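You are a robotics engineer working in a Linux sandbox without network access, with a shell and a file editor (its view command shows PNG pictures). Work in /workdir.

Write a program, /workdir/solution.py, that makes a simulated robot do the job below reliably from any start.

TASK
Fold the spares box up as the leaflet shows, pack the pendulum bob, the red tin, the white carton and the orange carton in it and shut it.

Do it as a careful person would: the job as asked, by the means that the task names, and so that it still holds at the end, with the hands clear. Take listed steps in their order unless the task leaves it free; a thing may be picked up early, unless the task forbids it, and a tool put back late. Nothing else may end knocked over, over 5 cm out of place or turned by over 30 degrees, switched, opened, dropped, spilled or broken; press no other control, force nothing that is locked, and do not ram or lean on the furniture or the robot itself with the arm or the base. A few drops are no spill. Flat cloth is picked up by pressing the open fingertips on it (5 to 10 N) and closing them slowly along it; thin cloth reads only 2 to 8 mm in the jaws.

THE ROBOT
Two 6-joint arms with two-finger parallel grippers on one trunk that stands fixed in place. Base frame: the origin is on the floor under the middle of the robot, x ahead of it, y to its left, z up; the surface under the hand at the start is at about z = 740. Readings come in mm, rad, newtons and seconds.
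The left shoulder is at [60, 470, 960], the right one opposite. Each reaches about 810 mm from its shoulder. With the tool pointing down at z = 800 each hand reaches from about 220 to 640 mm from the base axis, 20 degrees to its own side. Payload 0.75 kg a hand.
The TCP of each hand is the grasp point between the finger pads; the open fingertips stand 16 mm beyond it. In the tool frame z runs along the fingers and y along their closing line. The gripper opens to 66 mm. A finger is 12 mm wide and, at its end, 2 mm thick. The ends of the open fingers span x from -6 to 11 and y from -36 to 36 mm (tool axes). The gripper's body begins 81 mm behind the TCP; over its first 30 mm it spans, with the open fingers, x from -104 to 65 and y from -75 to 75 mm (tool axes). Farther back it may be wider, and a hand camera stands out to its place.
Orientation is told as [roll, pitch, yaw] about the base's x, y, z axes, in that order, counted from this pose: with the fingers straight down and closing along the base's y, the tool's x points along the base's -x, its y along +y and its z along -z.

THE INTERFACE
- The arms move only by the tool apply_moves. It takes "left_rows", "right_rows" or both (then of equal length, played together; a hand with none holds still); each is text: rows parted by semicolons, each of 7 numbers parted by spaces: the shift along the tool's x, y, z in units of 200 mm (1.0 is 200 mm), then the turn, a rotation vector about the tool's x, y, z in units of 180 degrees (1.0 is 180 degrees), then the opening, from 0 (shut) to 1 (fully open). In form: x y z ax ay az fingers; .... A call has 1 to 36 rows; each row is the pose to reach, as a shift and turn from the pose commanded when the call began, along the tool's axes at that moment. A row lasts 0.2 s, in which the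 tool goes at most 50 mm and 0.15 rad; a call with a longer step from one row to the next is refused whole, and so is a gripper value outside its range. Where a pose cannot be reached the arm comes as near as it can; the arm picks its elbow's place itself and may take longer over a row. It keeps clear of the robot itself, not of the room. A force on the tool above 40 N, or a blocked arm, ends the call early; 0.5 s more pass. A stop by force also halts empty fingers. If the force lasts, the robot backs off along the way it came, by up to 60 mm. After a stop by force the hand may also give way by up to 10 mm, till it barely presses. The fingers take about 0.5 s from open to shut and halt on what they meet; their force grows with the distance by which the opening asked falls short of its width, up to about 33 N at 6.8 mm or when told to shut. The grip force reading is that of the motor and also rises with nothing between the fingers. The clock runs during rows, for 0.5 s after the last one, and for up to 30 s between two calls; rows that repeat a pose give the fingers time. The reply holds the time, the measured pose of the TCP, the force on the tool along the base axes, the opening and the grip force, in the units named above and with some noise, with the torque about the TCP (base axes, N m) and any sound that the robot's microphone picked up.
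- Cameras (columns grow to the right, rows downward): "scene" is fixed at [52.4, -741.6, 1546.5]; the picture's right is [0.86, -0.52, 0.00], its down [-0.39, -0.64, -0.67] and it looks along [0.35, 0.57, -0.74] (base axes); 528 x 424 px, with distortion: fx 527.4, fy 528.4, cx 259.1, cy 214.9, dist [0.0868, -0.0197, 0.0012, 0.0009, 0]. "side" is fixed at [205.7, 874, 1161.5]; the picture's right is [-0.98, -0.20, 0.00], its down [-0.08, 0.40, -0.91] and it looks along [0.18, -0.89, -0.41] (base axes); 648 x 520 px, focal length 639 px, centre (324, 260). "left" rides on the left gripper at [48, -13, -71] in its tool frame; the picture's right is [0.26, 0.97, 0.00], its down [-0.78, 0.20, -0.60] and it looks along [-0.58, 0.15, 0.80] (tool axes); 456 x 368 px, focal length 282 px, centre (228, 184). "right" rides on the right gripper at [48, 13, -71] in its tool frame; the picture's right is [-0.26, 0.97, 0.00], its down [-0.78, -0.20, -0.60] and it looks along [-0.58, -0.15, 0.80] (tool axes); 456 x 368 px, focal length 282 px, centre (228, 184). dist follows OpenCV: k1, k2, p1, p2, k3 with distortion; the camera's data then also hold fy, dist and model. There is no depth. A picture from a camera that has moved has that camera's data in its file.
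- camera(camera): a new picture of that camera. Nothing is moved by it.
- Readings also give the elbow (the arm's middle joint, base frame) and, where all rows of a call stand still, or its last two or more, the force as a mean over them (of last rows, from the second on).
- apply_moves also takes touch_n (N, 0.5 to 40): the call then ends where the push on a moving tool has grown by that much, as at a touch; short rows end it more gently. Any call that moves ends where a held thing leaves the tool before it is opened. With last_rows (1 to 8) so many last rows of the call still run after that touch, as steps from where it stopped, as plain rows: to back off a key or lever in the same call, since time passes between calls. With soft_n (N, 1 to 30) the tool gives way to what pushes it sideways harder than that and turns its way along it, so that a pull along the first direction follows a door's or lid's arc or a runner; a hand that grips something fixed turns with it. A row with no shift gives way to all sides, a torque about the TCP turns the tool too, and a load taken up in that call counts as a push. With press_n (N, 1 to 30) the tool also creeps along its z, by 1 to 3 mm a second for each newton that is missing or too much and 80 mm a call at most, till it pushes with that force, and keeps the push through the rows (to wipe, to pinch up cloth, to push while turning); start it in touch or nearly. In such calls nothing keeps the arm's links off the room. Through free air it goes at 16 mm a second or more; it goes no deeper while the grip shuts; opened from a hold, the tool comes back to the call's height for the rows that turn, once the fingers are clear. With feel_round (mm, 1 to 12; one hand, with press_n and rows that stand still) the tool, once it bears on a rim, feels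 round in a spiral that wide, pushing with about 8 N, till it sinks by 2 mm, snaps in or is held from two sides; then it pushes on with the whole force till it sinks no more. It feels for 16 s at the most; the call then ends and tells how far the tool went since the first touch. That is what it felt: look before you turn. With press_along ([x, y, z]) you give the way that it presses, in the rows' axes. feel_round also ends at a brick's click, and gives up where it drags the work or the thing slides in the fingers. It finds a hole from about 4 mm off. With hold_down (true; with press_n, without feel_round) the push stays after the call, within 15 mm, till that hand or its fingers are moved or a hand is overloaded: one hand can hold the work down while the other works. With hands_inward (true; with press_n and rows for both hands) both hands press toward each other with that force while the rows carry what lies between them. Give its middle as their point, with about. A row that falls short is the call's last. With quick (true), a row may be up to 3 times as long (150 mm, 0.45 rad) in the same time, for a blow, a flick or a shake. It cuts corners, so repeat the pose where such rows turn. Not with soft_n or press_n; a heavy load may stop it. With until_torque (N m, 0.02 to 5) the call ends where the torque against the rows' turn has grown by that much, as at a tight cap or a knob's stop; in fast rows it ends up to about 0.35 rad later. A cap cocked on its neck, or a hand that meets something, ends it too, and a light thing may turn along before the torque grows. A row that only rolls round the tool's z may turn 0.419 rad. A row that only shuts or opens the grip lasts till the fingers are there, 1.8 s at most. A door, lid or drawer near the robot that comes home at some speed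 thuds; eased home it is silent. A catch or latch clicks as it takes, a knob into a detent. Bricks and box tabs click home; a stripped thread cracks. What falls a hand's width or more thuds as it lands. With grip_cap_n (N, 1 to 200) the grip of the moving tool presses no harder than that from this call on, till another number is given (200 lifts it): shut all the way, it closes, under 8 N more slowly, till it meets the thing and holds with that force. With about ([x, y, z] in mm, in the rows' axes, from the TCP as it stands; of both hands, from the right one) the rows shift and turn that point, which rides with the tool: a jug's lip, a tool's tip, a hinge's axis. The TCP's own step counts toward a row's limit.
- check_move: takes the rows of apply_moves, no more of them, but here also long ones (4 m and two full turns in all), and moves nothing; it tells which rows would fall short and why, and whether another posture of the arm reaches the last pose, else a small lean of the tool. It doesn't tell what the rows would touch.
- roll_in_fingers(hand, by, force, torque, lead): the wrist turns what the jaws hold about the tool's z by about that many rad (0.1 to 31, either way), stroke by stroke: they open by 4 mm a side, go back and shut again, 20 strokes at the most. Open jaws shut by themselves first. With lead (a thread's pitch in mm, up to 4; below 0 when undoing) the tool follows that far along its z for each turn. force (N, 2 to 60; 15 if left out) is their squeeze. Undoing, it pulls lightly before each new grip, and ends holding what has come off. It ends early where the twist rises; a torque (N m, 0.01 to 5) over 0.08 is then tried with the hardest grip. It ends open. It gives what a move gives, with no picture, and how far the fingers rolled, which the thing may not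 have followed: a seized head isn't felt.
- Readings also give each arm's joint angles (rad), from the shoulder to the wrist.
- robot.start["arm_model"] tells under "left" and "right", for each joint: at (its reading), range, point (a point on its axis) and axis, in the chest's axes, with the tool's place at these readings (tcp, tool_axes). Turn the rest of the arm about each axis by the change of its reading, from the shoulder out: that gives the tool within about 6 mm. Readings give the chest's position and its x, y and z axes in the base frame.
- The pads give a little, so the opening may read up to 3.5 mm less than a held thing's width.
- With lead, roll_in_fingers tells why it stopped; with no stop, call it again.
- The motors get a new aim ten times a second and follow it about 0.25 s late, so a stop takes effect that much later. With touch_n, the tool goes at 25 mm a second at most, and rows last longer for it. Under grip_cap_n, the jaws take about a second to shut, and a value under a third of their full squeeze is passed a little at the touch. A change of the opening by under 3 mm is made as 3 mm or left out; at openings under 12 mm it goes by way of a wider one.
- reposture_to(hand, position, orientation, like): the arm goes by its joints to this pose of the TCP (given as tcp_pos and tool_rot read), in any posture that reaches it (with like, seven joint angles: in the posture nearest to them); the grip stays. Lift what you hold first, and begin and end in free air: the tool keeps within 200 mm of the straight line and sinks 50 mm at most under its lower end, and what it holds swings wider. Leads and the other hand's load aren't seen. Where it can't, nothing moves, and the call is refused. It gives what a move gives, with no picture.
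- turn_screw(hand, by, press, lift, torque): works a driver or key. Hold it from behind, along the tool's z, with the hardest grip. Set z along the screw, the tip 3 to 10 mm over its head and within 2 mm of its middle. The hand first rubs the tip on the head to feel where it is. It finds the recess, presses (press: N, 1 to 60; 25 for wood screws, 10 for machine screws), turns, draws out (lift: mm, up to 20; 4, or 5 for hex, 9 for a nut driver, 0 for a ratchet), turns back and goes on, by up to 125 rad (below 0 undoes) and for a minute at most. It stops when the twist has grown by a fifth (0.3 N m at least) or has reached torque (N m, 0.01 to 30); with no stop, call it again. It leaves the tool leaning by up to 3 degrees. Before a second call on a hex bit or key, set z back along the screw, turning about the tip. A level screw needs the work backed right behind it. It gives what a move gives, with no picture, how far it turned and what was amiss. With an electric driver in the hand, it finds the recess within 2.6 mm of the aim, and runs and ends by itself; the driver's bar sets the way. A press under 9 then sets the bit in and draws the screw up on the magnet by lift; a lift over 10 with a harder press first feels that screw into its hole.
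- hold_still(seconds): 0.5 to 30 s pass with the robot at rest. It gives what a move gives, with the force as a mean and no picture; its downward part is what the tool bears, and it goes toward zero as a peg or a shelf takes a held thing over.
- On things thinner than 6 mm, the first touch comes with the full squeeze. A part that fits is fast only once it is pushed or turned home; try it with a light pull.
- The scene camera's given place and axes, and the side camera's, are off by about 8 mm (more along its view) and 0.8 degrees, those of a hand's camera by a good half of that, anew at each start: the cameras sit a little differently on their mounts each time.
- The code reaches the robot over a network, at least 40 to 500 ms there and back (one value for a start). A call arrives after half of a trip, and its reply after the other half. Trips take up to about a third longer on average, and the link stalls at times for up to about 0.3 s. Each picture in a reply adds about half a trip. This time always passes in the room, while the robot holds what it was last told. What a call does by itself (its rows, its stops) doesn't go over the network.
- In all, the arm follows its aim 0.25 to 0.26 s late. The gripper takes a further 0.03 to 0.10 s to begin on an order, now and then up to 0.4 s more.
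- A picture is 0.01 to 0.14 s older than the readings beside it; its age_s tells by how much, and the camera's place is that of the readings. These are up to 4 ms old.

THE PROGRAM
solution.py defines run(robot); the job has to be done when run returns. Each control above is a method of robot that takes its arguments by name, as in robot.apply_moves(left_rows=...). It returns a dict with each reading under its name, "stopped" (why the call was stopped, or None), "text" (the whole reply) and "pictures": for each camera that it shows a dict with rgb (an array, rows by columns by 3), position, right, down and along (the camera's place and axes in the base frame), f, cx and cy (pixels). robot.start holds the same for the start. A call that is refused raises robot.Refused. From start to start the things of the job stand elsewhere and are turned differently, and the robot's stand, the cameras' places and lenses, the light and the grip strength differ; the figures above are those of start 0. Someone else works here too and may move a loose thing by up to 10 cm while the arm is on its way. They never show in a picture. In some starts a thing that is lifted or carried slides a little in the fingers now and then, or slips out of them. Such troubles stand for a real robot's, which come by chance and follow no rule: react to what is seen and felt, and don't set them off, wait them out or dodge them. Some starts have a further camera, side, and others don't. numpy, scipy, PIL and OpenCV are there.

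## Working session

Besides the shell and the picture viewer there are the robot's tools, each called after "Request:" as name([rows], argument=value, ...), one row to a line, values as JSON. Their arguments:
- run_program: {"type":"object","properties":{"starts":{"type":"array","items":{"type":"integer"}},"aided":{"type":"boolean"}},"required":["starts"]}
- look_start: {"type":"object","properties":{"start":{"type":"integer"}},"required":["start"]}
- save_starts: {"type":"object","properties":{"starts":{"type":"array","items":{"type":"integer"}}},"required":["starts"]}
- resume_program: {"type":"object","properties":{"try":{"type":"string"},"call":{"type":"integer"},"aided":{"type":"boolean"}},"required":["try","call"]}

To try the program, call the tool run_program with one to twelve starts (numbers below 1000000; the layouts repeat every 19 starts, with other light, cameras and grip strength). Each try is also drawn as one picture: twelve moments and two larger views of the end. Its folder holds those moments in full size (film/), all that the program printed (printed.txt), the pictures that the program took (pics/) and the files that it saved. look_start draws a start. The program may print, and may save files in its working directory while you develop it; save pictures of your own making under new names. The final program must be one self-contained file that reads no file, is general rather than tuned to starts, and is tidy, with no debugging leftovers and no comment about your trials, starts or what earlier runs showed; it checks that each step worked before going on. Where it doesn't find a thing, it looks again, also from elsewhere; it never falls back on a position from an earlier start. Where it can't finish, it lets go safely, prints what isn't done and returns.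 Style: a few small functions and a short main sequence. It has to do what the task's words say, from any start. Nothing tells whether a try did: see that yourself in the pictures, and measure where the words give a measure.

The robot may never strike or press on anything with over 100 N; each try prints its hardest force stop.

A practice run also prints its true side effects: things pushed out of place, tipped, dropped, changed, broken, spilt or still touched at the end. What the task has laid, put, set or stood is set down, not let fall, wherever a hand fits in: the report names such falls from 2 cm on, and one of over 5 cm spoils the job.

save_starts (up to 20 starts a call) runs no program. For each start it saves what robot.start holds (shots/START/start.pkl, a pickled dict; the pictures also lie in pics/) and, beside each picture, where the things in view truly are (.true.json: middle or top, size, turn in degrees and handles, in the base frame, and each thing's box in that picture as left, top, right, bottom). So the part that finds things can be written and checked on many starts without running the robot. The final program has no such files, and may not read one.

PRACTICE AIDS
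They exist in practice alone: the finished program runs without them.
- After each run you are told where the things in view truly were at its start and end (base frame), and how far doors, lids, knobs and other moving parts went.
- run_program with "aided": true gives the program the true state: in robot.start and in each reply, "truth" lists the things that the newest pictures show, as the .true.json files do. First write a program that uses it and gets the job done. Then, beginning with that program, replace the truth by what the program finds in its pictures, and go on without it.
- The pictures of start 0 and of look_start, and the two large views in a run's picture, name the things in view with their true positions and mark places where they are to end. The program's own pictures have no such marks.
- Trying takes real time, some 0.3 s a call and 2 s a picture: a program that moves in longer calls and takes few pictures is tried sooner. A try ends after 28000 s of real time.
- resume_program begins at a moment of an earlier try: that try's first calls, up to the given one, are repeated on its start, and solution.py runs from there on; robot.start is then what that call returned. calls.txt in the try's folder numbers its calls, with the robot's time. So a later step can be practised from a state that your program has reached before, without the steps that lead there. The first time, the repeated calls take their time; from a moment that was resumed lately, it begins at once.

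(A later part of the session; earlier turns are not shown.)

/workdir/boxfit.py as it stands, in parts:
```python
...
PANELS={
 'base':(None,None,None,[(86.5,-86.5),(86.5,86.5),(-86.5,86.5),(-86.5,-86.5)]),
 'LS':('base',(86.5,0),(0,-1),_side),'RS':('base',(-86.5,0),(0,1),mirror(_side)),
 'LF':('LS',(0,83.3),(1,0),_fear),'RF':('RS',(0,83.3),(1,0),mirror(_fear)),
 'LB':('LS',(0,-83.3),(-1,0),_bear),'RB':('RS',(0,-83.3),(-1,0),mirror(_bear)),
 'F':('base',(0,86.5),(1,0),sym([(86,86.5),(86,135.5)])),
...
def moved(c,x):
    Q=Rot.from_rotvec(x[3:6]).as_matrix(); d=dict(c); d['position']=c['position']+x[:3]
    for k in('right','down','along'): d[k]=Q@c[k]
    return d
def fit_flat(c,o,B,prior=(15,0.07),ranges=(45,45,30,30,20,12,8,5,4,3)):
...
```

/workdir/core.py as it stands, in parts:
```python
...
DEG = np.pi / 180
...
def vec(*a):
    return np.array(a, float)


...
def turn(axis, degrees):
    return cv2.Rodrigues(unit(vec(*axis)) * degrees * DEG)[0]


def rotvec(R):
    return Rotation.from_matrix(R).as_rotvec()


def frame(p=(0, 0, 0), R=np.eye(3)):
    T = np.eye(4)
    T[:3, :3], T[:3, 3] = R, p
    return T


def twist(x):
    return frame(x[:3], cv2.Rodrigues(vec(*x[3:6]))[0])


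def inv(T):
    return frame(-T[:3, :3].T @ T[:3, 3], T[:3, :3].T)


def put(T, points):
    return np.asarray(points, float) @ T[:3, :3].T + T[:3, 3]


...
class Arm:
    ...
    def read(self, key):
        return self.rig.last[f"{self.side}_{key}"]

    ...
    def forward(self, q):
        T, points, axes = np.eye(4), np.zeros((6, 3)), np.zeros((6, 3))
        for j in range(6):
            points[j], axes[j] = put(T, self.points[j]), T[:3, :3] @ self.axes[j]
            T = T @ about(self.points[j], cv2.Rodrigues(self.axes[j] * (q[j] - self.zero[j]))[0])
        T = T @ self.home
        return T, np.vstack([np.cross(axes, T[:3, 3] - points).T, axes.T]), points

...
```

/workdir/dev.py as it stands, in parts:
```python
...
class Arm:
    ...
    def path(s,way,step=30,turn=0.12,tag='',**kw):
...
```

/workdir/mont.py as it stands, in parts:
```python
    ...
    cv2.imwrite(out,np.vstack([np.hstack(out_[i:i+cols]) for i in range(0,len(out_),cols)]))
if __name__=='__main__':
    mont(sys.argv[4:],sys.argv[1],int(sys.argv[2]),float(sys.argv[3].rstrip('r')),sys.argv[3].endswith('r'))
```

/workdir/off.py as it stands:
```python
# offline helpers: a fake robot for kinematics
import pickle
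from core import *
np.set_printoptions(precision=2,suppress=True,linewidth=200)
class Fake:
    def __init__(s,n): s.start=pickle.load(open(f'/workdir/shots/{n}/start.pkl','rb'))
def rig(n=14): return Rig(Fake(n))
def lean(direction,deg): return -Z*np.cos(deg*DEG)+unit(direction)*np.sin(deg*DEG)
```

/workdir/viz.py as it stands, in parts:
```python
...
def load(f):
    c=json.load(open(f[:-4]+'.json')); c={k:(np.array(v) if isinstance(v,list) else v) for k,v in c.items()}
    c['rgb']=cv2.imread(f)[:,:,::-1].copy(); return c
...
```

```bash
cd /workdir && cat > cal3.py <<'EOF'
import sys,pickle,os
import boxfit
from off import *
from scipy.optimize import least_squares
d=sys.argv[1]; D=pickle.load(open(d+'/cal.pkl','rb')); r=rig(14); R=r.right
def camT(c): return frame(c['position'],np.c_[c['right'],c['down'],c['along']])
CAM=frame((48,12.7,-71.1),Rotation.from_matrix(np.c_[(-.256,.9667,0),(-.7756,-.2053,-.5968),(-.5768,-.153,.8024)]).as_matrix())
c0=vec(-1.86,.01,-.3,2.03,4.02,-2.6,4.28,-1.53,-4.51,.06,.13,-.03)
def camera(q,off,m): return R.forward(q+off)[0]@frame(CAM[:3,3]+m[:3],cv2.Rodrigues(m[3:])[0]@CAM[:3,:3])
B0=D[0]['B']
if not os.path.exists(d+'/fit.pkl'):
    for e in D:
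        T=camera(e['q'],c0[:6]*DEG,np.r_[c0[6:9],c0[9:]*DEG]); c=dict(e['c'],position=T[:3,3],right=T[:3,0],down=T[:3,1],along=T[:3,2])
        try: x,i=boxfit.fit_flat(c,B0[:3,3],B0[:3,:3],prior=(10,.04),ranges=(20,20,12,8,5,4,3,3))
        except Exception as ex: e['n']=0; continue
        e.update(T=camT(boxfit.moved(c,x)),n=i['n'],rms=i['rms'],H=i['J'].T@i['J']/0.5**2,x=x)
    pickle.dump(D,open(d+'/fit.pkl','wb'))
D=[e for e in pickle.load(open(d+'/fit.pkl','rb')) if e['n']>25 and e['rms']<0.7]
for e in D:
    e['L']=np.linalg.cholesky(np.linalg.inv(np.linalg.inv(e['H']+1e-6*np.eye(6))+np.diag([.3]*3+[.0008]*3)**2)).T
    T,J,P=R.forward(e['q']); W=J[3:].T; p=T[:3,3]; Rr=T[:3,:3]
    coms=[(1,(P[1]+P[2])/2,0.8),(2,(P[2]+P[3])/2,0.5),(3,(P[3]+P[4])/2,0.4),(4,(P[4]+P[5])/2,0.1),(5,p-Rr[:,2]*95-Rr[:,0]*12,0.8)]
    e['tau']=np.array([sum(np.cross(cm-P[j],[0,0,-9.81*m])@W[j] for k,cm,m in coms if k>=j) for j in range(6)])/1000-J.T@e['load']/1000
    e['dir']=np.tanh((e['aim']-e['q'])/.002)
def miss(e,x,kind):
    off=x[:6].copy(); k=15
    if 'g' in kind: off+=x[k:k+6]*e['tau']; k+=6
    if 's' in kind: off+=x[k:k+6]*np.tanh(e['tau']/.05); k+=6
    if 'd' in kind: off+=x[k:k+6]*e['dir']; k+=6
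    if 'q' in kind: off+=x[k:k+6]*(e['q']-vec(.4,.5,1.7,0,1,0)); k+=6
    T=B0@inv(B0@frame((x[12],x[13],0),turn(Z,x[14]/DEG)))@camera(e['q'],off,x[6:12])
    return np.r_[e['T'][:3,3]-T[:3,3],rotvec(e['T'][:3,:3]@T[:3,:3].T)]
F=[e for e in D if not e['tag'].startswith('press')]
sc=vec(1,1,1,1/DEG,1/DEG,1/DEG)
for kind in ('','g','s','d','q','gsdq'):
    pr=np.r_[[.06]*6,[5]*3,[.008]*3,.4,.4,.005,[.02]*(6*len(kind))]
    o=least_squares(lambda x:np.r_[np.concatenate([e['L']@miss(e,x,kind) for e in F]),x/pr],np.zeros(len(pr)),x_scale=pr,loss='soft_l1')
    x=o.x; M=np.array([miss(e,x,kind) for e in F])*sc
    print(kind,len(F),'cost',round(o.cost),'res',np.median(abs(M),0)*1.48,'\n   off',x[:6]/DEG,'mount',x[6:9],x[9:12]/DEG,'box',x[12:14],round(x[14]/DEG,2),x[15:]/DEG)
    if kind=='':
        for e in D:
            if e['tag']!='free': print('    ',e['tag'],e['n'],round(e['rms'],2),miss(e,x,kind)*sc,'sd',np.sqrt(np.diag(np.linalg.inv(e['H'])))*sc)
EOF
python3 cal3.py runs/021_start14
```

```text
 34 cost 315 res [2.63 2.32 1.8  0.37 0.37 0.35] 
   off [-2.63 -0.34  0.17  2.16  4.03 -2.58] mount [ 4.52 -0.38 -3.13] [ 0.2   0.11 -0.03] box [-0.74 -7.91] -2.14 []
     start 155 0.26 [ 0.01  2.04 -0.69 -0.27 -0.09 -0.22] sd [0.99 0.81 0.33 0.08 0.13 0.04]
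     low 45 0.18 [ 4.38  2.8  -1.87 -0.4   0.49 -0.77] sd [0.77 1.8  1.01 0.34 0.25 0.44]
     press8 46 0.27 [ 4.16  3.17 -1.48 -0.34  0.45 -0.97] sd [0.75 1.6  0.83 0.29 0.2  0.4 ]
     press16 46 0.26 [ 4.33  4.71 -1.8  -0.53  0.24 -1.19] sd [0.77 1.59 0.84 0.29 0.2  0.4 ]
     press26 46 0.25 [ 4.11  3.49 -1.32 -0.54  0.4  -1.07] sd [0.76 1.6  0.83 0.29 0.2  0.41]
     low 44 0.12 [-1.06  0.35  0.19 -0.01  0.04 -0.12] sd [64.92 52.11 73.72  6.94 10.79 12.56]
     press8 43 0.11 [-2.31  1.37 -0.04 -0.12 -0.28 -0.14] sd [74.16 54.98 73.1   7.35 10.4  14.32]
     press16 44 0.12 [-0.53  0.78  0.4  -0.1   0.06 -0.06] sd [66.11 51.97 70.33  6.6  10.31 12.61]
     press26 44 0.13 [-1.01  0.75  0.32 -0.11 -0.03  0.01] sd [66.72 52.39 70.63  6.64 10.33 12.7 ]
g 34 cost 310 res [2.77 2.33 1.69 0.38 0.39 0.38] 
   off [-2.54 -0.03 -0.01  2.16  4.04 -2.56] mount [ 4.53 -0.39 -3.3 ] [ 0.2   0.09 -0.03] box [-0.73 -7.19] -2.07 [ 0.   -0.03  0.01 -0.27  0.02 -0.32]
s 34 cost 313 res [2.65 2.36 1.81 0.38 0.37 0.37] 
   off [-2.61 -0.3   0.13  2.17  4.03 -2.58] mount [ 4.53 -0.41 -3.14] [ 0.19  0.1  -0.03] box [-0.74 -7.77] -2.13 [-0.   -0.03  0.01 -0.03  0.01 -0.  ]
d 34 cost 314 res [2.56 2.35 1.72 0.36 0.36 0.36] 
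   off [-2.63 -0.35  0.16  2.16  4.03 -2.6 ] mount [ 4.52 -0.4  -3.05] [ 0.2   0.11 -0.03] box [-0.74 -7.87] -2.13 [ 0.01 -0.   -0.02 -0.   -0.02  0.02]
q 34 cost 295 res [2.34 2.2  1.67 0.35 0.36 0.23] 
   off [-2.35  0.1  -0.26  2.19  3.97 -2.52] mount [ 4.53 -0.2  -4.28] [ 0.25  0.04 -0.03] box [-0.71 -5.73] -1.93 [-0.26 -0.22  0.15  0.4   0.25  0.01]
gsdq 34 cost 290 res [2.19 2.22 1.74 0.35 0.32 0.23] 
   off [-2.35 -0.29  0.02  2.21  3.97 -2.54] mount [ 4.42 -0.22 -4.37] [ 0.24  0.03 -0.03] box [-0.71 -5.63] -1.93 [ 0.    0.06 -0.09  0.38  0.2  -0.1  -0.   -0.03  0.   -0.04 -0.01 -0.08 -0.    0.02  0.01  0.04 -0.02  0.04 -0.27 -0.53  0.19  0.52  0.37  0.01]
```

```bash
cd /workdir && cat > cal4.py <<'EOF'
exec(open('cal3.py').read().split("for kind in")[0])
np.set_printoptions(precision=1)
for e in F:
    T0=camera(e['q'],np.zeros(6),np.zeros(6)); Tc=camT(e['c'])
    print('%-5s'%e['tag'],e['n'],'q',e['q'],'fk',Tc[:3,3]-T0[:3,3],'cam',e['T'][:3,3].round(),'x',e['x']*sc,'sd',np.sqrt(np.diag(np.linalg.inv(e['H'])))[[0,1,2,5]]*sc[[0,1,2,5]])
EOF
python3 cal4.py runs/021_start14
```

```text
start 155 q [0.9 0.3 1.2 0.  1.6 0.9] fk [0.4 0.8 0.1] cam [ 286. -120. 1127.] x [ 4.5  3.6 -1.6 -0.4  0.1  1.2] sd [1.  0.8 0.3 0. ]
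free  91 q [0.9 0.9 1.  0.  1.5 2.8] fk [-0.   1.1  0.2] cam [424. -21. 862.] x [6.5 6.5 1.5 0.2 0.2 0.8] sd [2.3 0.7 1.4 0.3]
free  102 q [0.8 0.4 1.6 0.2 1.  2.9] fk [ 0.5  0.8 -0.1] cam [414. -79. 989.] x [ 4.  -1.6 -0.5  0.7  0.3  0.9] sd [1.3 0.9 1.1 0.1]
free  71 q [ 1.   0.7  1.3 -0.3  1.2  1.9] fk [0.2 0.8 0.1] cam [335. -38. 902.] x [  8.9 -11.5   1.7   0.9   1.6   1.9] sd [4.2 2.3 4.6 0.6]
free  105 q [0.5 0.7 1.1 0.3 1.7 2.6] fk [0.2 1.1 0.9] cam [ 510. -166.  957.] x [10.   2.5  0.8  0.5  0.5  0.7] sd [0.6 0.5 0.7 0.1]
free  90 q [ 0.7  0.8  1.1 -0.2  1.6  2.8] fk [0.6 0.2 0.7] cam [ 485. -133.  885.] x [ 7.   0.9 -0.8  0.3  0.5  1. ] sd [0.4 0.7 0.6 0.1]
free  99 q [0.6 0.8 1.3 0.2 1.3 2.5] fk [-0.1  1.3 -0.1] cam [ 491. -151.  866.] x [ 5.3  7.1 -1.7  0.1  0.4  1.3] sd [0.2 0.3 0.3 0. ]
free  66 q [0.6 0.4 1.8 0.1 0.7 2.8] fk [0.4 1.  0.5] cam [ 466. -181.  926.] x [ 8.9  3.7 -2.6  0.3  1.   1.1] sd [0.5 0.4 0.5 0.1]
free  52 q [ 0.8  0.3  2.1 -0.2  0.6  1.2] fk [0.3 0.8 0.2] cam [ 279. -203.  877.] x [14.9 -1.8  0.   0.1  1.5  1.1] sd [2.2 2.2 3.5 0.6]
free  93 q [ 1.  -0.1  2.3 -0.5  0.6  1.6] fk [0.3 1.2 0.7] cam [ 246. -208.  954.] x [ 6.5 -1.7 -2.7  0.2 -0.1  1.6] sd [1.6 0.9 1.5 0.1]
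free  67 q [ 0.8  0.1  2.  -0.1  0.9  0.9] fk [0.2 1.  1.1] cam [ 273. -202.  965.] x [ 12.1   6.1 -10.8  -1.3  -0.4   0.3] sd [3.7 2.6 2.9 0.5]
free  97 q [ 1.1  0.5  1.9 -0.6  1.   1. ] fk [0.5 0.6 0.4] cam [ 259. -198.  853.] x [13.6  0.8 -5.  -0.7 -0.1  0.2] sd [1.9 1.2 1.4 0.4]
free  111 q [ 0.7 -0.1  2.3 -0.8  0.5 -1.2] fk [0.1 0.8 0.7] cam [ 386. -364.  988.] x [14.8  0.4 -2.2  0.5  1.2  1.7] sd [0.5 0.3 0.2 0. ]
free  153 q [ 0.4  0.2  1.9 -0.1  1.1 -0.9] fk [0.1 0.3 0.3] cam [ 386. -379.  982.] x [10.   2.1 -1.9  0.1  0.3  1.3] sd [0.5 0.2 0.4 0. ]
free  152 q [ 0.5  0.3  1.8 -0.2  1.2 -1.6] fk [0.2 0.6 0.7] cam [ 433. -357.  986.] x [10.1  2.8 -1.1  0.2  0.3  1.2] sd [0.3 0.2 0.2 0. ]
free  153 q [ 0.4  0.2  2.  -0.   0.8 -1.8] fk [0.8 0.6 1. ] cam [ 425. -379.  920.] x [10.1  2.  -1.4  0.3  0.2  1.5] sd [0.3 0.1 0.3 0. ]
free  83 q [ 0.3  0.1  2.5 -0.1  0.5 -0.6] fk [0.6 0.7 0.6] cam [ 267. -434.  877.] x [ 8.4  1.8 -3.2 -0.1 -0.6  1.4] sd [0.7 0.6 1.  0.2]
free  65 q [ 0.3  0.   2.5 -0.1  0.4 -1.9] fk [-0.   0.6  0.3] cam [ 332. -445.  885.] x [10.7  3.1 -0.8 -0.1  0.5  1.8] sd [0.9 0.8 1.2 0.2]
free  183 q [ 0.3 -0.2  2.4 -0.   0.9 -0.8] fk [0.6 0.6 0.5] cam [ 274. -444.  979.] x [ 8.4  2.  -0.4 -0.1 -0.2  1.3] sd [0.4 0.2 0.2 0. ]
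free  191 q [ 0.1 -0.3  2.4  0.3  0.9 -1.7] fk [0.5 0.5 0.6] cam [ 297. -474.  964.] x [11.   1.7 -0.4  0.1  0.2  1.2] sd [0.5 0.2 0.2 0. ]
free  107 q [ 0.1  0.2  2.1 -0.   0.8 -0.8] fk [0.2 0.3 0.7] cam [ 381. -470.  920.] x [11.6  4.6 -2.2  0.1  0.3  1.3] sd [1.9 0.4 0.6 0. ]
free  156 q [ 0.2  0.4  1.7 -0.2  1.4 -2.1] fk [ 0.2  1.2 -0. ] cam [ 478. -459.  971.] x [10.4  4.7  1.   0.2 -0.2  1.3] sd [0.4 0.3 0.3 0. ]
free  137 q [ 0.1  0.2  2.1  0.   0.8 -2.7] fk [ 0.   0.7 -0.1] cam [ 463. -468.  917.] x [13.2  5.4 -4.3  0.3  0.9  1.4] sd [0.2 0.2 0.2 0. ]
free  91 q [ 0.1 -0.1  2.3  0.1  0.6 -1.1] fk [0.7 0.6 0.2] cam [ 361. -485.  955.] x [13.8  3.2 -7.3  0.6 -0.   1.5] sd [5.  0.9 2.1 0.1]
free  72 q [ 0.9  0.3  2.1 -0.5  1.1  0.1] fk [0.4 0.4 0.2] cam [ 283. -289.  917.] x [12.3  6.4 -6.  -1.3 -0.   0. ] sd [1.1 1.8 1.  0.3]
free  95 q [ 0.7 -0.   2.1 -0.1  1.   0.4] fk [0.1 0.5 0.6] cam [ 277. -296.  979.] x [14.1  6.5 -0.7 -0.8  1.2  0.5] sd [1.7 2.  0.6 0.3]
free  106 q [ 0.7  0.2  1.9 -0.1  1.4  0.5] fk [-0.1  0.7  0.5] cam [ 300. -269.  987.] x [ 9.8  3.8 -0.6 -0.5  0.5  1.1] sd [0.8 0.6 0.4 0.1]
free  92 q [ 0.7  0.   2.1 -0.2  1.   0.6] fk [0.4 0.4 0.6] cam [ 273. -288.  975.] x [13.9  4.4 -0.9 -0.6  1.   0.6] sd [1.7 2.  0.6 0.3]
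free  108 q [ 1.1  0.5  1.7 -0.7  0.9  2.8] fk [0.3 1.  0.8] cam [352. -69. 898.] x [ 8.7 -0.6 -2.6 -0.2  0.5  1.1] sd [2.1 1.3 1.5 0.2]
free  135 q [0.7 0.8 1.  0.3 1.7 2.2] fk [0.2 1.  0. ] cam [439. -76. 965.] x [ 5.6  6.3 -1.2 -0.1  0.6  1.2] sd [0.7 0.6 0.5 0.1]
free  74 q [0.7 0.7 1.4 0.2 1.1 2.3] fk [1.1 0.4 1.1] cam [439. -91. 880.] x [10.6  3.   1.8  0.6  0.5  0.3] sd [0.9 0.6 0.3 0.2]
free  111 q [ 0.8  0.6  1.4 -0.1  1.2  2.8] fk [0.6 0.9 0.1] cam [425. -76. 916.] x [ 5.4  5.1 -0.9 -0.1  0.4  1.2] sd [0.6 0.4 0.3 0. ]
low   45 q [ 0.5  0.3  2.3 -0.   0.5  0.7] fk [0.  0.2 0.1] cam [ 299. -303.  838.] x [12.8  5.  -2.5 -0.5  0.6  0.5] sd [0.8 1.8 1.  0.4]
low   44 q [ 0.8  0.6  1.7 -0.   0.7  1. ] fk [0.3 0.6 0.2] cam [ 317. -137.  839.] x [ 4.   2.9 -0.1 -0.2  0.2  1.1] sd [64.9 52.1 73.7 12.6]
```

```bash
cd /workdir && cat > cal4.py <<'EOF'
exec(open('cal3.py').read().split("def miss")[0])
def miss(e,x,kind):
    off=x[:6].copy(); k=18
    if 'g' in kind: off+=x[k:k+6]*e['tau']; k+=6
    if 's' in kind: off+=x[k:k+6]*np.tanh(e['tau']/.05); k+=6
    if 'd' in kind: off+=x[k:k+6]*e['dir']; k+=6
    if 'q' in kind: off+=x[k:k+6]*(e['q']-vec(.4,.5,1.7,0,1,0)); k+=6
    S=vec(60,-470,960)
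    T=frame(S)@twist(x[12:18])@frame(-S)@camera(e['q'],off,x[6:12])
    return np.r_[e['T'][:3,3]-T[:3,3],rotvec(e['T'][:3,:3]@T[:3,:3].T)]
F=[e for e in D if not e['tag'].startswith('press')]
sc=vec(1,1,1,1/DEG,1/DEG,1/DEG)
for kind,tilt in (('',1e-6),('',.02),('g',1e-6),('s',1e-6),('d',1e-6),('q',1e-6),('gsdq',.02)):
    pr=np.r_[[.06]*6,[5]*3,[.008]*3,15,15,15,tilt,tilt,1e-6,[.02]*(6*len(kind))]
    o=least_squares(lambda x:np.r_[np.concatenate([e['L']@miss(e,x,kind) for e in F]),x/pr],np.zeros(len(pr)),x_scale=pr,loss='soft_l1')
    x=o.x; M=np.array([miss(e,x,kind) for e in F])*sc
    print(kind,len(F),'cost',round(o.cost),'res',np.median(abs(M),0)*1.48,'\n   off',x[:6]/DEG,'mount',x[6:9],x[9:12]/DEG,'base',x[12:18]*sc,x[18:]/DEG)
EOF
python3 cal4.py runs/021_start14
```

```text
 34 cost 286 res [2.43 2.59 1.93 0.37 0.36 0.36] 
   off [-0.47 -0.34  0.29  2.17  3.9  -2.56] mount [ 4.57 -0.37 -2.55] [ 0.19  0.11 -0.03] base [15.02 -3.29  1.16  0.    0.   -0.  ] []
 34 cost 259 res [2.56 2.47 1.9  0.25 0.29 0.31] 
   off [-0.42 -0.08  0.27  1.96  3.82 -2.42] mount [ 4.38 -0.53 -2.52] [ 0.2   0.16 -0.03] base [15.36 -3.73  2.27  0.31  0.12 -0.  ] []
g 34 cost 279 res [2.5  2.47 1.82 0.35 0.4  0.32] 
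   off [-0.44  0.13  0.08  2.17  3.81 -2.52] mount [ 4.52 -0.31 -1.47] [ 0.21  0.06 -0.03] base [14.58 -3.73  3.11  0.    0.   -0.  ] [ 0.   -0.04  0.03 -0.    0.19  0.47]
s 34 cost 284 res [2.52 2.66 1.95 0.37 0.37 0.34] 
   off [-0.45 -0.29  0.27  2.17  3.87 -2.55] mount [ 4.57 -0.38 -2.17] [ 0.19  0.1  -0.03] base [15.04 -3.37  1.7   0.    0.   -0.  ] [-0.   -0.03  0.03 -0.01  0.04  0.04]
d 34 cost 283 res [2.3  2.64 1.81 0.33 0.35 0.36] 
   off [-0.46 -0.34  0.32  2.17  3.87 -2.56] mount [ 4.56 -0.36 -2.08] [ 0.19  0.11 -0.03] base [15.14 -3.39  1.76  0.    0.   -0.  ] [ 0.02  0.   -0.03  0.01 -0.01  0.04]
q 34 cost 270 res [2.1  2.42 1.7  0.32 0.39 0.27] 
   off [-0.41  0.05 -0.06  2.19  3.83 -2.51] mount [ 4.56 -0.17 -2.96] [ 0.24  0.05 -0.03] base [13.79 -4.25  1.96  0.    0.   -0.  ] [-0.19 -0.23  0.12  0.27  0.18  0.02]
gsdq 34 cost 247 res [2.51 2.53 1.97 0.24 0.32 0.23] 
   off [-0.46 -0.3   0.32  2.02  3.78 -2.47] mount [ 4.15 -0.51 -2.28] [ 0.21  0.12 -0.03] base [15.43 -3.68  2.8   0.26  0.12 -0.  ] [ 0.    0.04 -0.03  0.44  0.4  -0.11  0.   -0.03  0.04  0.01 -0.03  0.02  0.    0.01 -0.    0.02 -0.03  0.05  0.02 -0.16  0.12  0.31  0.21  0.04]
```

```bash
cd /workdir && cat > cal5.py <<'EOF'
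import sys,pickle
from off import *
from boxfit import PANELS
np.set_printoptions(precision=2)
def outline(step=4):
    P=[];N=[];E=[]; polys={k:np.array(v[3],np.float32) for k,v in PANELS.items()}; names=[]
    for name,poly in polys.items():
        for a,b in zip(poly,np.roll(poly,-1,0)):
            l=np.linalg.norm(b-a); n=vec(b[1]-a[1],a[0]-b[0])/l; k=max(1,int(l/step)); names.append((name,tuple(a),tuple(b)))
            for t in (np.arange(k)+.5)/k:
                p=a+(b-a)*t
                if min(t,1-t)*l>1.5 and all(cv2.pointPolygonTest(o,tuple(map(float,p+n*g)),False)<0 for o in polys.values() for g in (3,8)): P.append([*p,0]); N.append([*n,0]); E.append(len(names)-1)
    return np.array(P),np.array(N),np.array(E),names
FP,FN,FE,NAMES=outline()
def project(c,T,P,k1=0,fs=1):
    d=put(inv(T),P); x=d[:,:2]/np.maximum(d[:,2:],1); x=x*(1+k1*(x**2).sum(1,keepdims=True))
    return x*c['f']*fs+(c['cx'],c['cy']),d[:,2]
def sample(im,px): return cv2.remap(im,(px[...,0]-.5).astype(np.float32),(px[...,1]-.5).astype(np.float32),cv2.INTER_LINEAR,borderValue=np.nan)
def find(c,T,B,reach):
    rgb=cv2.GaussianBlur(c['rgb'].astype(np.float32),(0,0),0.7); warm=rgb[...,0]-rgb[...,2]; tint=warm/(rgb.sum(2)+30)
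    P=put(B,FP); N=FN@B[:3,:3].T; near=((T[:3,3]-P)*N).sum(1)>0; P=P+np.outer(~near,3*Z)
    p,z=project(c,T,P); t=project(c,T,P+np.cross(N,Z))[0]-p; t/=np.linalg.norm(t,axis=1)[:,None]+1e-9
    m=np.c_[t[:,1],-t[:,0]]; m*=np.sign(((project(c,T,P+N)[0]-p)*m).sum(1))[:,None]
    ks=np.arange(-reach-3,reach+3.1,.5); px=p[:,None]+ks[:,None]*m[:,None]; e=sample(tint,px); w=sample(warm,px)
    sc=np.nan_to_num(np.minimum(e[:,:-12],-e[:,12:]))>0.035; gr=np.nan_to_num(e[:,5:-7]-e[:,7:-5])
    s=sc*gr*np.exp(-.5*(ks[6:-6]/reach)**2); i=s.argmax(1); ok=(s.max(1)>0.01)&(z>20)
    win=np.take_along_axis(w,i[:,None]+np.arange(13),1); hi,lo=win[:,1:3].mean(1),win[:,-3:-1].mean(1)
    d=ks[i+2]-.25+.5*np.clip((win[:,2:11]-lo[:,None])/(hi-lo+1e-6)[:,None],0,1).sum(1)
    ok&=np.isfinite(d)
    return dict(P=put(inv(B),P[ok]),N=FN[ok],m=m[ok],at=((p*m).sum(1)+d)[ok],E=FE[ok],near=near[ok])
if __name__=='__main__':
  from scipy.optimize import least_squares
  D=pickle.load(open(sys.argv[1]+'/fit.pkl','rb')); R=rig(14).right; B0=D[0]['B']
  CAM=frame((48,12.7,-71.1),Rotation.from_matrix(np.c_[(-.256,.9667,0),(-.7756,-.2053,-.5968),(-.5768,-.153,.8024)]).as_matrix())
  def camT(c): return frame(c['position'],np.c_[c['right'],c['down'],c['along']])
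  D=[e for e in D if e['n']>25 and not e['tag'].startswith('press')]
  for e in D:
    e['o']=find(e['c'],e['T'],B0,4)
    T,J,P=R.forward(e['q']); W=J[3:].T; p=T[:3,3]; Rr=T[:3,:3]
    coms=[(1,(P[1]+P[2])/2,0.8),(2,(P[2]+P[3])/2,0.5),(3,(P[3]+P[4])/2,0.4),(4,(P[4]+P[5])/2,0.1),(5,p-Rr[:,2]*95-Rr[:,0]*12,0.8)]
    e['tau']=np.array([sum(np.cross(cm-P[j],[0,0,-9.81*m])@W[j] for k,cm,m in coms if k>=j) for j in range(6)])/1000
    e['dir']=np.tanh((e['aim']-e['q'])/.002)
  used=sorted(set(np.concatenate([e['o']['E'] for e in D]))); S=vec(60,-470,960)
  blocks=dict(off=[.06]*6,mount=[5]*3+[.008]*3,base=[15,15,15],tilt=[.02]*2,lens=[.02,.05],near=[2],edge=[1]*len(used),g=[.02]*6,s=[.02]*6,d=[.02]*6,q=[.02]*6)
  def res(e,p):
    z=np.zeros(6); off=p['off']+p.get('g',z)*e['tau']+p.get('s',z)*np.tanh(e['tau']/.05)+p.get('d',z)*e['dir']+p.get('q',z)*(e['q']-vec(.4,.5,1.7,0,1,0)); m=p['mount']
    T=frame(S)@twist(np.r_[p.get('base',z[:3]),p.get('tilt',z[:2]),0])@frame(-S)@R.forward(e['q']+off)[0]@frame(CAM[:3,3]+m[:3],cv2.Rodrigues(m[3:])[0]@CAM[:3,:3])
    o=e['o']; P=o['P'].copy(); l=p.get('lens',z[:2])
    if 'edge' in p: P+=o['N']*p['edge'][np.searchsorted(used,o['E'])][:,None]
    if 'near' in p: P[:,2]+=o['near']*p['near']
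    return (project(e['c'],T,put(B0,P),l[1],1+l[0])[0]*o['m']).sum(1)-o['at']
  for names in sys.argv[2:]:
    names=['off','mount']+[n for n in names.split(',') if n]; pr=np.concatenate([blocks[n] for n in names]); cut=np.cumsum([len(blocks[n]) for n in names])[:-1]
    un=lambda x:dict(zip(names,np.split(x*pr,cut)))
    o=least_squares(lambda x:np.r_[np.concatenate([res(e,un(x)) for e in D])/.5,x],np.zeros(len(pr)),loss='soft_l1',max_nfev=25); p=un(o.x)
    r=np.concatenate([res(e,p) for e in D]); print(names[2:],'rms px',(np.median(abs(r))*1.48).round(2),'cost',round(o.cost))
    print('    ',{k:(v/DEG if k in('off','tilt','g','s','d','q') else v*vec(1,1,1,57,57,57) if k=='mount' else v*100 if k=='lens' else v).round(2).tolist() for k,v in p.items() if k!='edge'})
    if 'edge' in p: print([(NAMES[u][0],*np.round(NAMES[u][1]).astype(int).tolist(),round(x,1)) for u,x in zip(used,p['edge'].tolist()) if abs(x)>.35])
EOF
python3 cal5.py runs/021_start14 "" base base,tilt base,lens,near base,near,g base,near,d base,near,q base,near,edge
```

```text
[] rms px 1.33 cost 8707
     {'off': [-1.49, 0.7, -1.74, 1.58, 4.54, -3.24], 'mount': [5.8, -0.74, -3.21, 0.29, -0.03, -0.03]}
['base'] rms px 0.63 cost 3469
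     {'off': [-0.54, -0.14, 0.04, 2.03, 3.92, -2.58], 'mount': [4.82, -0.07, -2.71, 0.29, 0.06, -0.03], 'base': [12.78, -2.49, 1.25]}
['base', 'tilt'] rms px 0.53 cost 2873
     {'off': [-0.43, 0.38, 0.04, 1.94, 3.81, -2.4], 'mount': [4.04, -0.27, -3.21, 0.22, 0.21, -0.03], 'base': [14.54, -4.39, 2.66], 'tilt': [0.47, 0.03]}
['base', 'lens', 'near'] rms px 0.58 cost 2853
     {'off': [-0.54, -0.11, 0.12, 2.04, 3.85, -2.55], 'mount': [3.72, -0.17, -1.97, 0.27, 0.16, -0.03], 'base': [13.1, -2.44, 2.09], 'lens': [-0.32, -0.12], 'near': [4.04]}
['base', 'near', 'g'] rms px 0.56 cost 2770
     {'off': [-0.51, -0.21, 0.31, 2.06, 3.87, -2.54], 'mount': [4.3, -0.19, -2.59, 0.25, 0.12, -0.03], 'base': [13.39, -2.48, 1.95], 'near': [4.14], 'g': [0.0, 0.01, -0.04, -0.09, 0.13, 0.37]}
['base', 'near', 'd'] rms px 0.59 cost 2825
     {'off': [-0.56, -0.15, 0.12, 2.03, 3.89, -2.58], 'mount': [4.38, -0.18, -2.8, 0.25, 0.11, -0.03], 'base': [12.95, -2.2, 1.65], 'near': [4.23], 'd': [0.02, 0.01, 0.02, -0.02, 0.03, 0.02]}
['base', 'near', 'q'] rms px 0.57 cost 2693
     {'off': [-0.46, 0.05, -0.08, 2.08, 3.86, -2.51], 'mount': [4.29, -0.13, -3.37, 0.27, 0.12, -0.03], 'base': [12.56, -3.18, 1.54], 'near': [4.22], 'q': [-0.23, 0.05, 0.13, 0.18, 0.13, -0.01]}
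['base', 'near', 'edge'] rms px 0.44 cost 1768
     {'off': [-0.64, -0.09, 0.03, 2.0, 3.9, -2.57], 'mount': [4.7, 0.15, -2.68, 0.33, 0.06, -0.03], 'base': [12.16, -1.95, 1.34], 'near': [1.8]}
[('RS', -136, 83, -0.6), ('LF', 134, 83, -0.6), ('LF', 134, 122, -0.6), ('RF', -88, 142, 1.3), ('RF', -124, 142, -0.9), ('RF', -134, 122, -1.2), ('LB', 88, -142, -1.6), ('LB', 124, -142, -1.2), ('RB', -134, -83, -0.7), ('RB', -134, -122, -1.3), ('RB', -124, -142, -1.5), ('F', 86, 136, 1.4), ('I', 84, 142, 0.7), ('I', 64, 189, 0.5), ('I', 33, 192, 0.4), ('I', -31, 189, 0.4), ('I', -62, 192, 0.8), ('I', -64, 189, -1.3), ('I', -80, 189, -0.5), ('LID', 82, -300, 0.9), ('LID', -82, -136, 1.3), ('LID', -82, -300, 0.7), ('LW', 82, -292, 0.8), ('LW', 124, -277, -0.6), ('LW', 124, -186, -1.5), ('LW', 117, -171, -1.4), ('RW', -82, -142, 0.4), ('RW', -108, -158, -1.1), ('RW', -117, -171, -1.2), ('RW', -124, -186, -0.6), ('RW', -124, -277, 1.0)]
```

```bash
cd /workdir && python3 - <<'EOF'
s=open('cal5.py').read()
s=s.replace("q=[.02]*6)","q=[.02]*6,link=[2]*9,axis=[.005]*12,sin=[.01]*12)")
s=s.replace("m=p['mount']\n","m=p['mount']\n    if 'sin' in p: off=off+p['sin'][:6]*np.sin(2*e['q'])+p['sin'][6:]*np.cos(2*e['q'])\n    R.points=P0.copy(); R.axes=A0.copy()\n    if 'link' in p: R.points[[1,2,4]]+=p['link'].reshape(3,3)\n    if 'axis' in p: R.axes[1:5]+=np.cross(p['axis'].reshape(4,3),A0[1:5])\n")
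s=s.replace("  def res(e,p):","  P0,A0=R.points.copy(),R.axes.copy()\n  def res(e,p):")
s=s.replace("'g','s','d','q') else","'g','s','d','q','axis','sin') else")
s+='''    if len(sys.argv)==3:
      for e in D:
        def f(x):
            return res(e,dict(p,mount=p['mount']+x))
        r0=f(np.zeros(6)); oo=least_squares(lambda x:np.r_[f(x*vec(1,1,1,.003,.003,.003))/.5,x/3],np.zeros(6),loss='soft_l1'); r1=oo.fun[:-6]*.5
        print(len(r0),(np.median(abs(r0))*1.48).round(2),(np.median(abs(r1))*1.48).round(2),(oo.x*vec(1,1,1,.17,.17,.17)).round(1),e['q'].round(1),e['c']['age_s'])
'''
open('cal5.py','w').write(s)
EOF
python3 cal5.py runs/021_start14 base,tilt,near,edge,link base,tilt,near,edge,axis base,tilt,near,edge,q,g,d,s| grep -v "^\[('"; python3 cal5.py runs/021_start14 base,tilt,near,edge
```

```text
['base', 'tilt', 'near', 'edge', 'link'] rms px 0.38 cost 1331
     {'off': [-0.55, 0.49, -0.03, 1.94, 3.83, -2.47], 'mount': [4.11, -0.15, -4.03, 0.25, 0.2, -0.03], 'base': [12.4, -4.0, 0.62], 'tilt': [0.48, -0.21], 'near': [1.85], 'link': [0.66, 0.87, 1.06, 0.51, 0.67, 0.39, 0.41, 0.53, 0.54]}
['base', 'tilt', 'near', 'edge', 'axis'] rms px 0.35 cost 1194
     {'off': [-0.6, 0.21, -0.13, 1.9, 3.96, -2.48], 'mount': [4.23, -0.25, -2.81, 0.26, 0.17, -0.03], 'base': [12.5, -3.81, 1.65], 'tilt': [0.38, 0.06], 'near': [1.82], 'axis': [-0.02, -0.02, 0.11, -0.04, -0.06, 0.01, -0.02, 0.02, -0.06, -0.09, -0.11, 0.04]}
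['base', 'tilt', 'near', 'edge', 'q', 'g', 'd', 's'] rms px 0.35 cost 1229
     {'off': [-0.55, -0.24, 0.24, 1.92, 3.92, -2.49], 'mount': [4.12, -0.3, -4.93, 0.23, 0.22, -0.03], 'base': [13.17, -3.55, -1.12], 'tilt': [0.5, -0.15], 'near': [1.59], 'q': [0.06, -0.31, -0.03, 0.06, 0.01, 0.0], 'g': [-0.0, 0.07, -0.05, -0.04, -0.19, -23.16], 'd': [0.03, -0.0, 0.02, 0.01, -0.0, 0.03], 's': [-0.0, -0.03, 0.03, -0.01, -0.01, 1.28]}
['base', 'tilt', 'near', 'edge'] rms px 0.39 cost 1391
     {'off': [-0.55, 0.29, -0.03, 1.95, 3.87, -2.48], 'mount': [4.26, -0.12, -3.07, 0.27, 0.16, -0.03], 'base': [12.9, -4.04, 1.66], 'tilt': [0.4, -0.05], 'near': [1.82]}
[('LF', 124, 142, 0.4), ('RF', -88, 142, 1.0), ('RF', -134, 122, -0.4), ('LB', 88, -142, -0.9), ('LB', 124, -142, -0.8), ('RB', -134, -122, -0.9), ('RB', -124, -142, -1.0), ('F', 86, 136, 1.3), ('I', 84, 142, 0.8), ('I', 80, 189, 0.6), ('I', 64, 189, 0.9), ('I', 33, 192, 0.5), ('I', 31, 189, 0.5), ('I', -31, 189, 0.8), ('I', -62, 192, 0.5), ('LID', 82, -300, 1.1), ('LID', -82, -136, 0.9), ('LID', -82, -300, 1.0), ('LW', 82, -292, 1.2), ('LW', 124, -277, -0.5), ('LW', 124, -186, -1.6), ('LW', 117, -171, -1.6), ('LW', 108, -158, -0.6), ('RW', -96, -148, -0.5), ('RW', -108, -158, -1.4), ('RW', -117, -171, -1.4), ('RW', -124, -186, -0.5), ('RW', -124, -277, 1.3), ('FL', -66, -341, 0.4)]
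187 0.48 0.19 [ 0.2  0.3 -0.1  0.   0.1  0. ] [0.9 0.3 1.2 0.  1.6 0.9] 0.041
114 0.38 0.17 [ 1.9  0.4 -1.7  0.   0.   0.1] [0.9 0.9 1.  0.  1.5 2.8] 0.054
123 0.25 0.16 [-0.3 -0.3 -0.3 -0.   0.1 -0. ] [0.8 0.4 1.6 0.2 1.  2.9] 0.036
94 0.6 0.2 [-0.6 -0.9 -0.3 -0.   0.2 -0. ] [ 1.   0.7  1.3 -0.3  1.2  1.9] 0.051
122 0.28 0.12 [-0.2 -0.4 -0.5 -0.1  0.  -0.1] [0.5 0.7 1.1 0.3 1.7 2.6] 0.027
111 0.57 0.16 [-0.8  0.6 -0.5 -0.   0.   0.1] [ 0.7  0.8  1.1 -0.2  1.6  2.8] 0.026
116 0.44 0.16 [ 0.8 -0.4  0.5  0.  -0.1 -0.1] [0.6 0.8 1.3 0.2 1.3 2.5] 0.028
76 0.42 0.16 [ 0.6 -0.   0.4  0.1 -0.1 -0. ] [0.6 0.4 1.8 0.1 0.7 2.8] 0.04
63 1.15 0.14 [-0.5 -0.1  1.  -0.1  0.  -0. ] [ 0.8  0.3  2.1 -0.2  0.6  1.2] 0.057
112 0.72 0.17 [ 0.2  0.  -0.2 -0.1  0.1  0. ] [ 1.  -0.1  2.3 -0.5  0.6  1.6] 0.028
81 0.57 0.16 [-0.2  0.3  0.2 -0.  -0.1 -0. ] [ 0.8  0.1  2.  -0.1  0.9  0.9] 0.056
115 0.75 0.18 [-0.1 -0.9 -0.3 -0.1  0.   0. ] [ 1.1  0.5  1.9 -0.6  1.   1. ] 0.029
123 0.5 0.13 [-0.1  0.  -0.2 -0.1  0.  -0.1] [ 0.7 -0.1  2.3 -0.8  0.5 -1.2] 0.026
182 0.24 0.14 [ 0.5 -0.8  0.8 -0.2 -0.1 -0. ] [ 0.4  0.2  1.9 -0.1  1.1 -0.9] 0.03
182 0.24 0.19 [ 0.1 -0.2 -0.2 -0.  -0.   0. ] [ 0.5  0.3  1.8 -0.2  1.2 -1.6] 0.036
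185 0.38 0.16 [ 0.7 -0.9  0.3 -0.  -0.1 -0.1] [ 0.4  0.2  2.  -0.   0.8 -1.8] 0.054
100 0.35 0.14 [-0.3 -0.1 -0.9 -0.2  0.  -0.1] [ 0.3  0.1  2.5 -0.1  0.5 -0.6] 0.025
78 0.71 0.15 [ 0.2  0.5  0.7  0.  -0.2 -0. ] [ 0.3  0.   2.5 -0.1  0.4 -1.9] 0.03
226 0.39 0.17 [ 0.2  0.   0.   0.  -0.1 -0. ] [ 0.3 -0.2  2.4 -0.   0.9 -0.8] 0.037
225 0.3 0.13 [ 0.3 -0.4 -0.   0.   0.  -0.1] [ 0.1 -0.3  2.4  0.3  0.9 -1.7] 0.053
131 0.22 0.14 [-0.1 -1.  -0.3 -0.2  0.1 -0. ] [ 0.1  0.2  2.1 -0.   0.8 -0.8] 0.049
198 0.21 0.11 [-0.3  0.1  0.1  0.1  0.  -0. ] [ 0.2  0.4  1.7 -0.2  1.4 -2.1] 0.054
169 0.55 0.18 [-0.2  0.1  0.4 -0.1 -0.1 -0.1] [ 0.1  0.2  2.1  0.   0.8 -2.7] 0.046
115 0.36 0.14 [-0.  -0.2 -1.2  0.1  0.1 -0.1] [ 0.1 -0.1  2.3  0.1  0.6 -1.1] 0.032
85 0.49 0.2 [-0.4 -0.1  0.3 -0.1  0.1  0.1] [ 0.9  0.3  2.1 -0.5  1.1  0.1] 0.024
112 0.9 0.13 [-0.1  0.6 -0.3 -0.   0.1 -0. ] [ 0.7 -0.   2.1 -0.1  1.   0.4] 0.051
124 0.49 0.14 [ 0.2  0.2 -0.4  0.1 -0.   0. ] [ 0.7  0.2  1.9 -0.1  1.4  0.5] 0.033
109 0.12 0.12 [-0.1  0.3 -0.3  0.   0.  -0. ] [ 0.7  0.   2.1 -0.2  1.   0.6] 0.037
133 0.4 0.16 [ 0.2 -0.2 -0.3 -0.1 -0.  -0. ] [ 1.1  0.5  1.7 -0.7  0.9  2.8] 0.033
164 0.18 0.15 [ 0.4 -0.4  0.6 -0.  -0.1 -0.1] [0.7 0.8 1.  0.3 1.7 2.2] 0.037
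87 1.03 0.13 [ 0.5  0.5 -1.1 -0.2  0.1 -0. ] [0.7 0.7 1.4 0.2 1.1 2.3] 0.031
136 0.45 0.13 [ 1.1 -0.1  0.  -0.  -0.1 -0.1] [ 0.8  0.6  1.4 -0.1  1.2  2.8] 0.037
53 0.8 0.17 [-0.   0.7  0.3  0.1  0.1  0. ] [ 0.5  0.3  2.3 -0.   0.5  0.7] 0.054
56 0.29 0.16 [ 0.   0.9  0.2 -0.1 -0.1 -0. ] [ 0.8  0.6  1.7 -0.   0.7  1. ] 0.045
```

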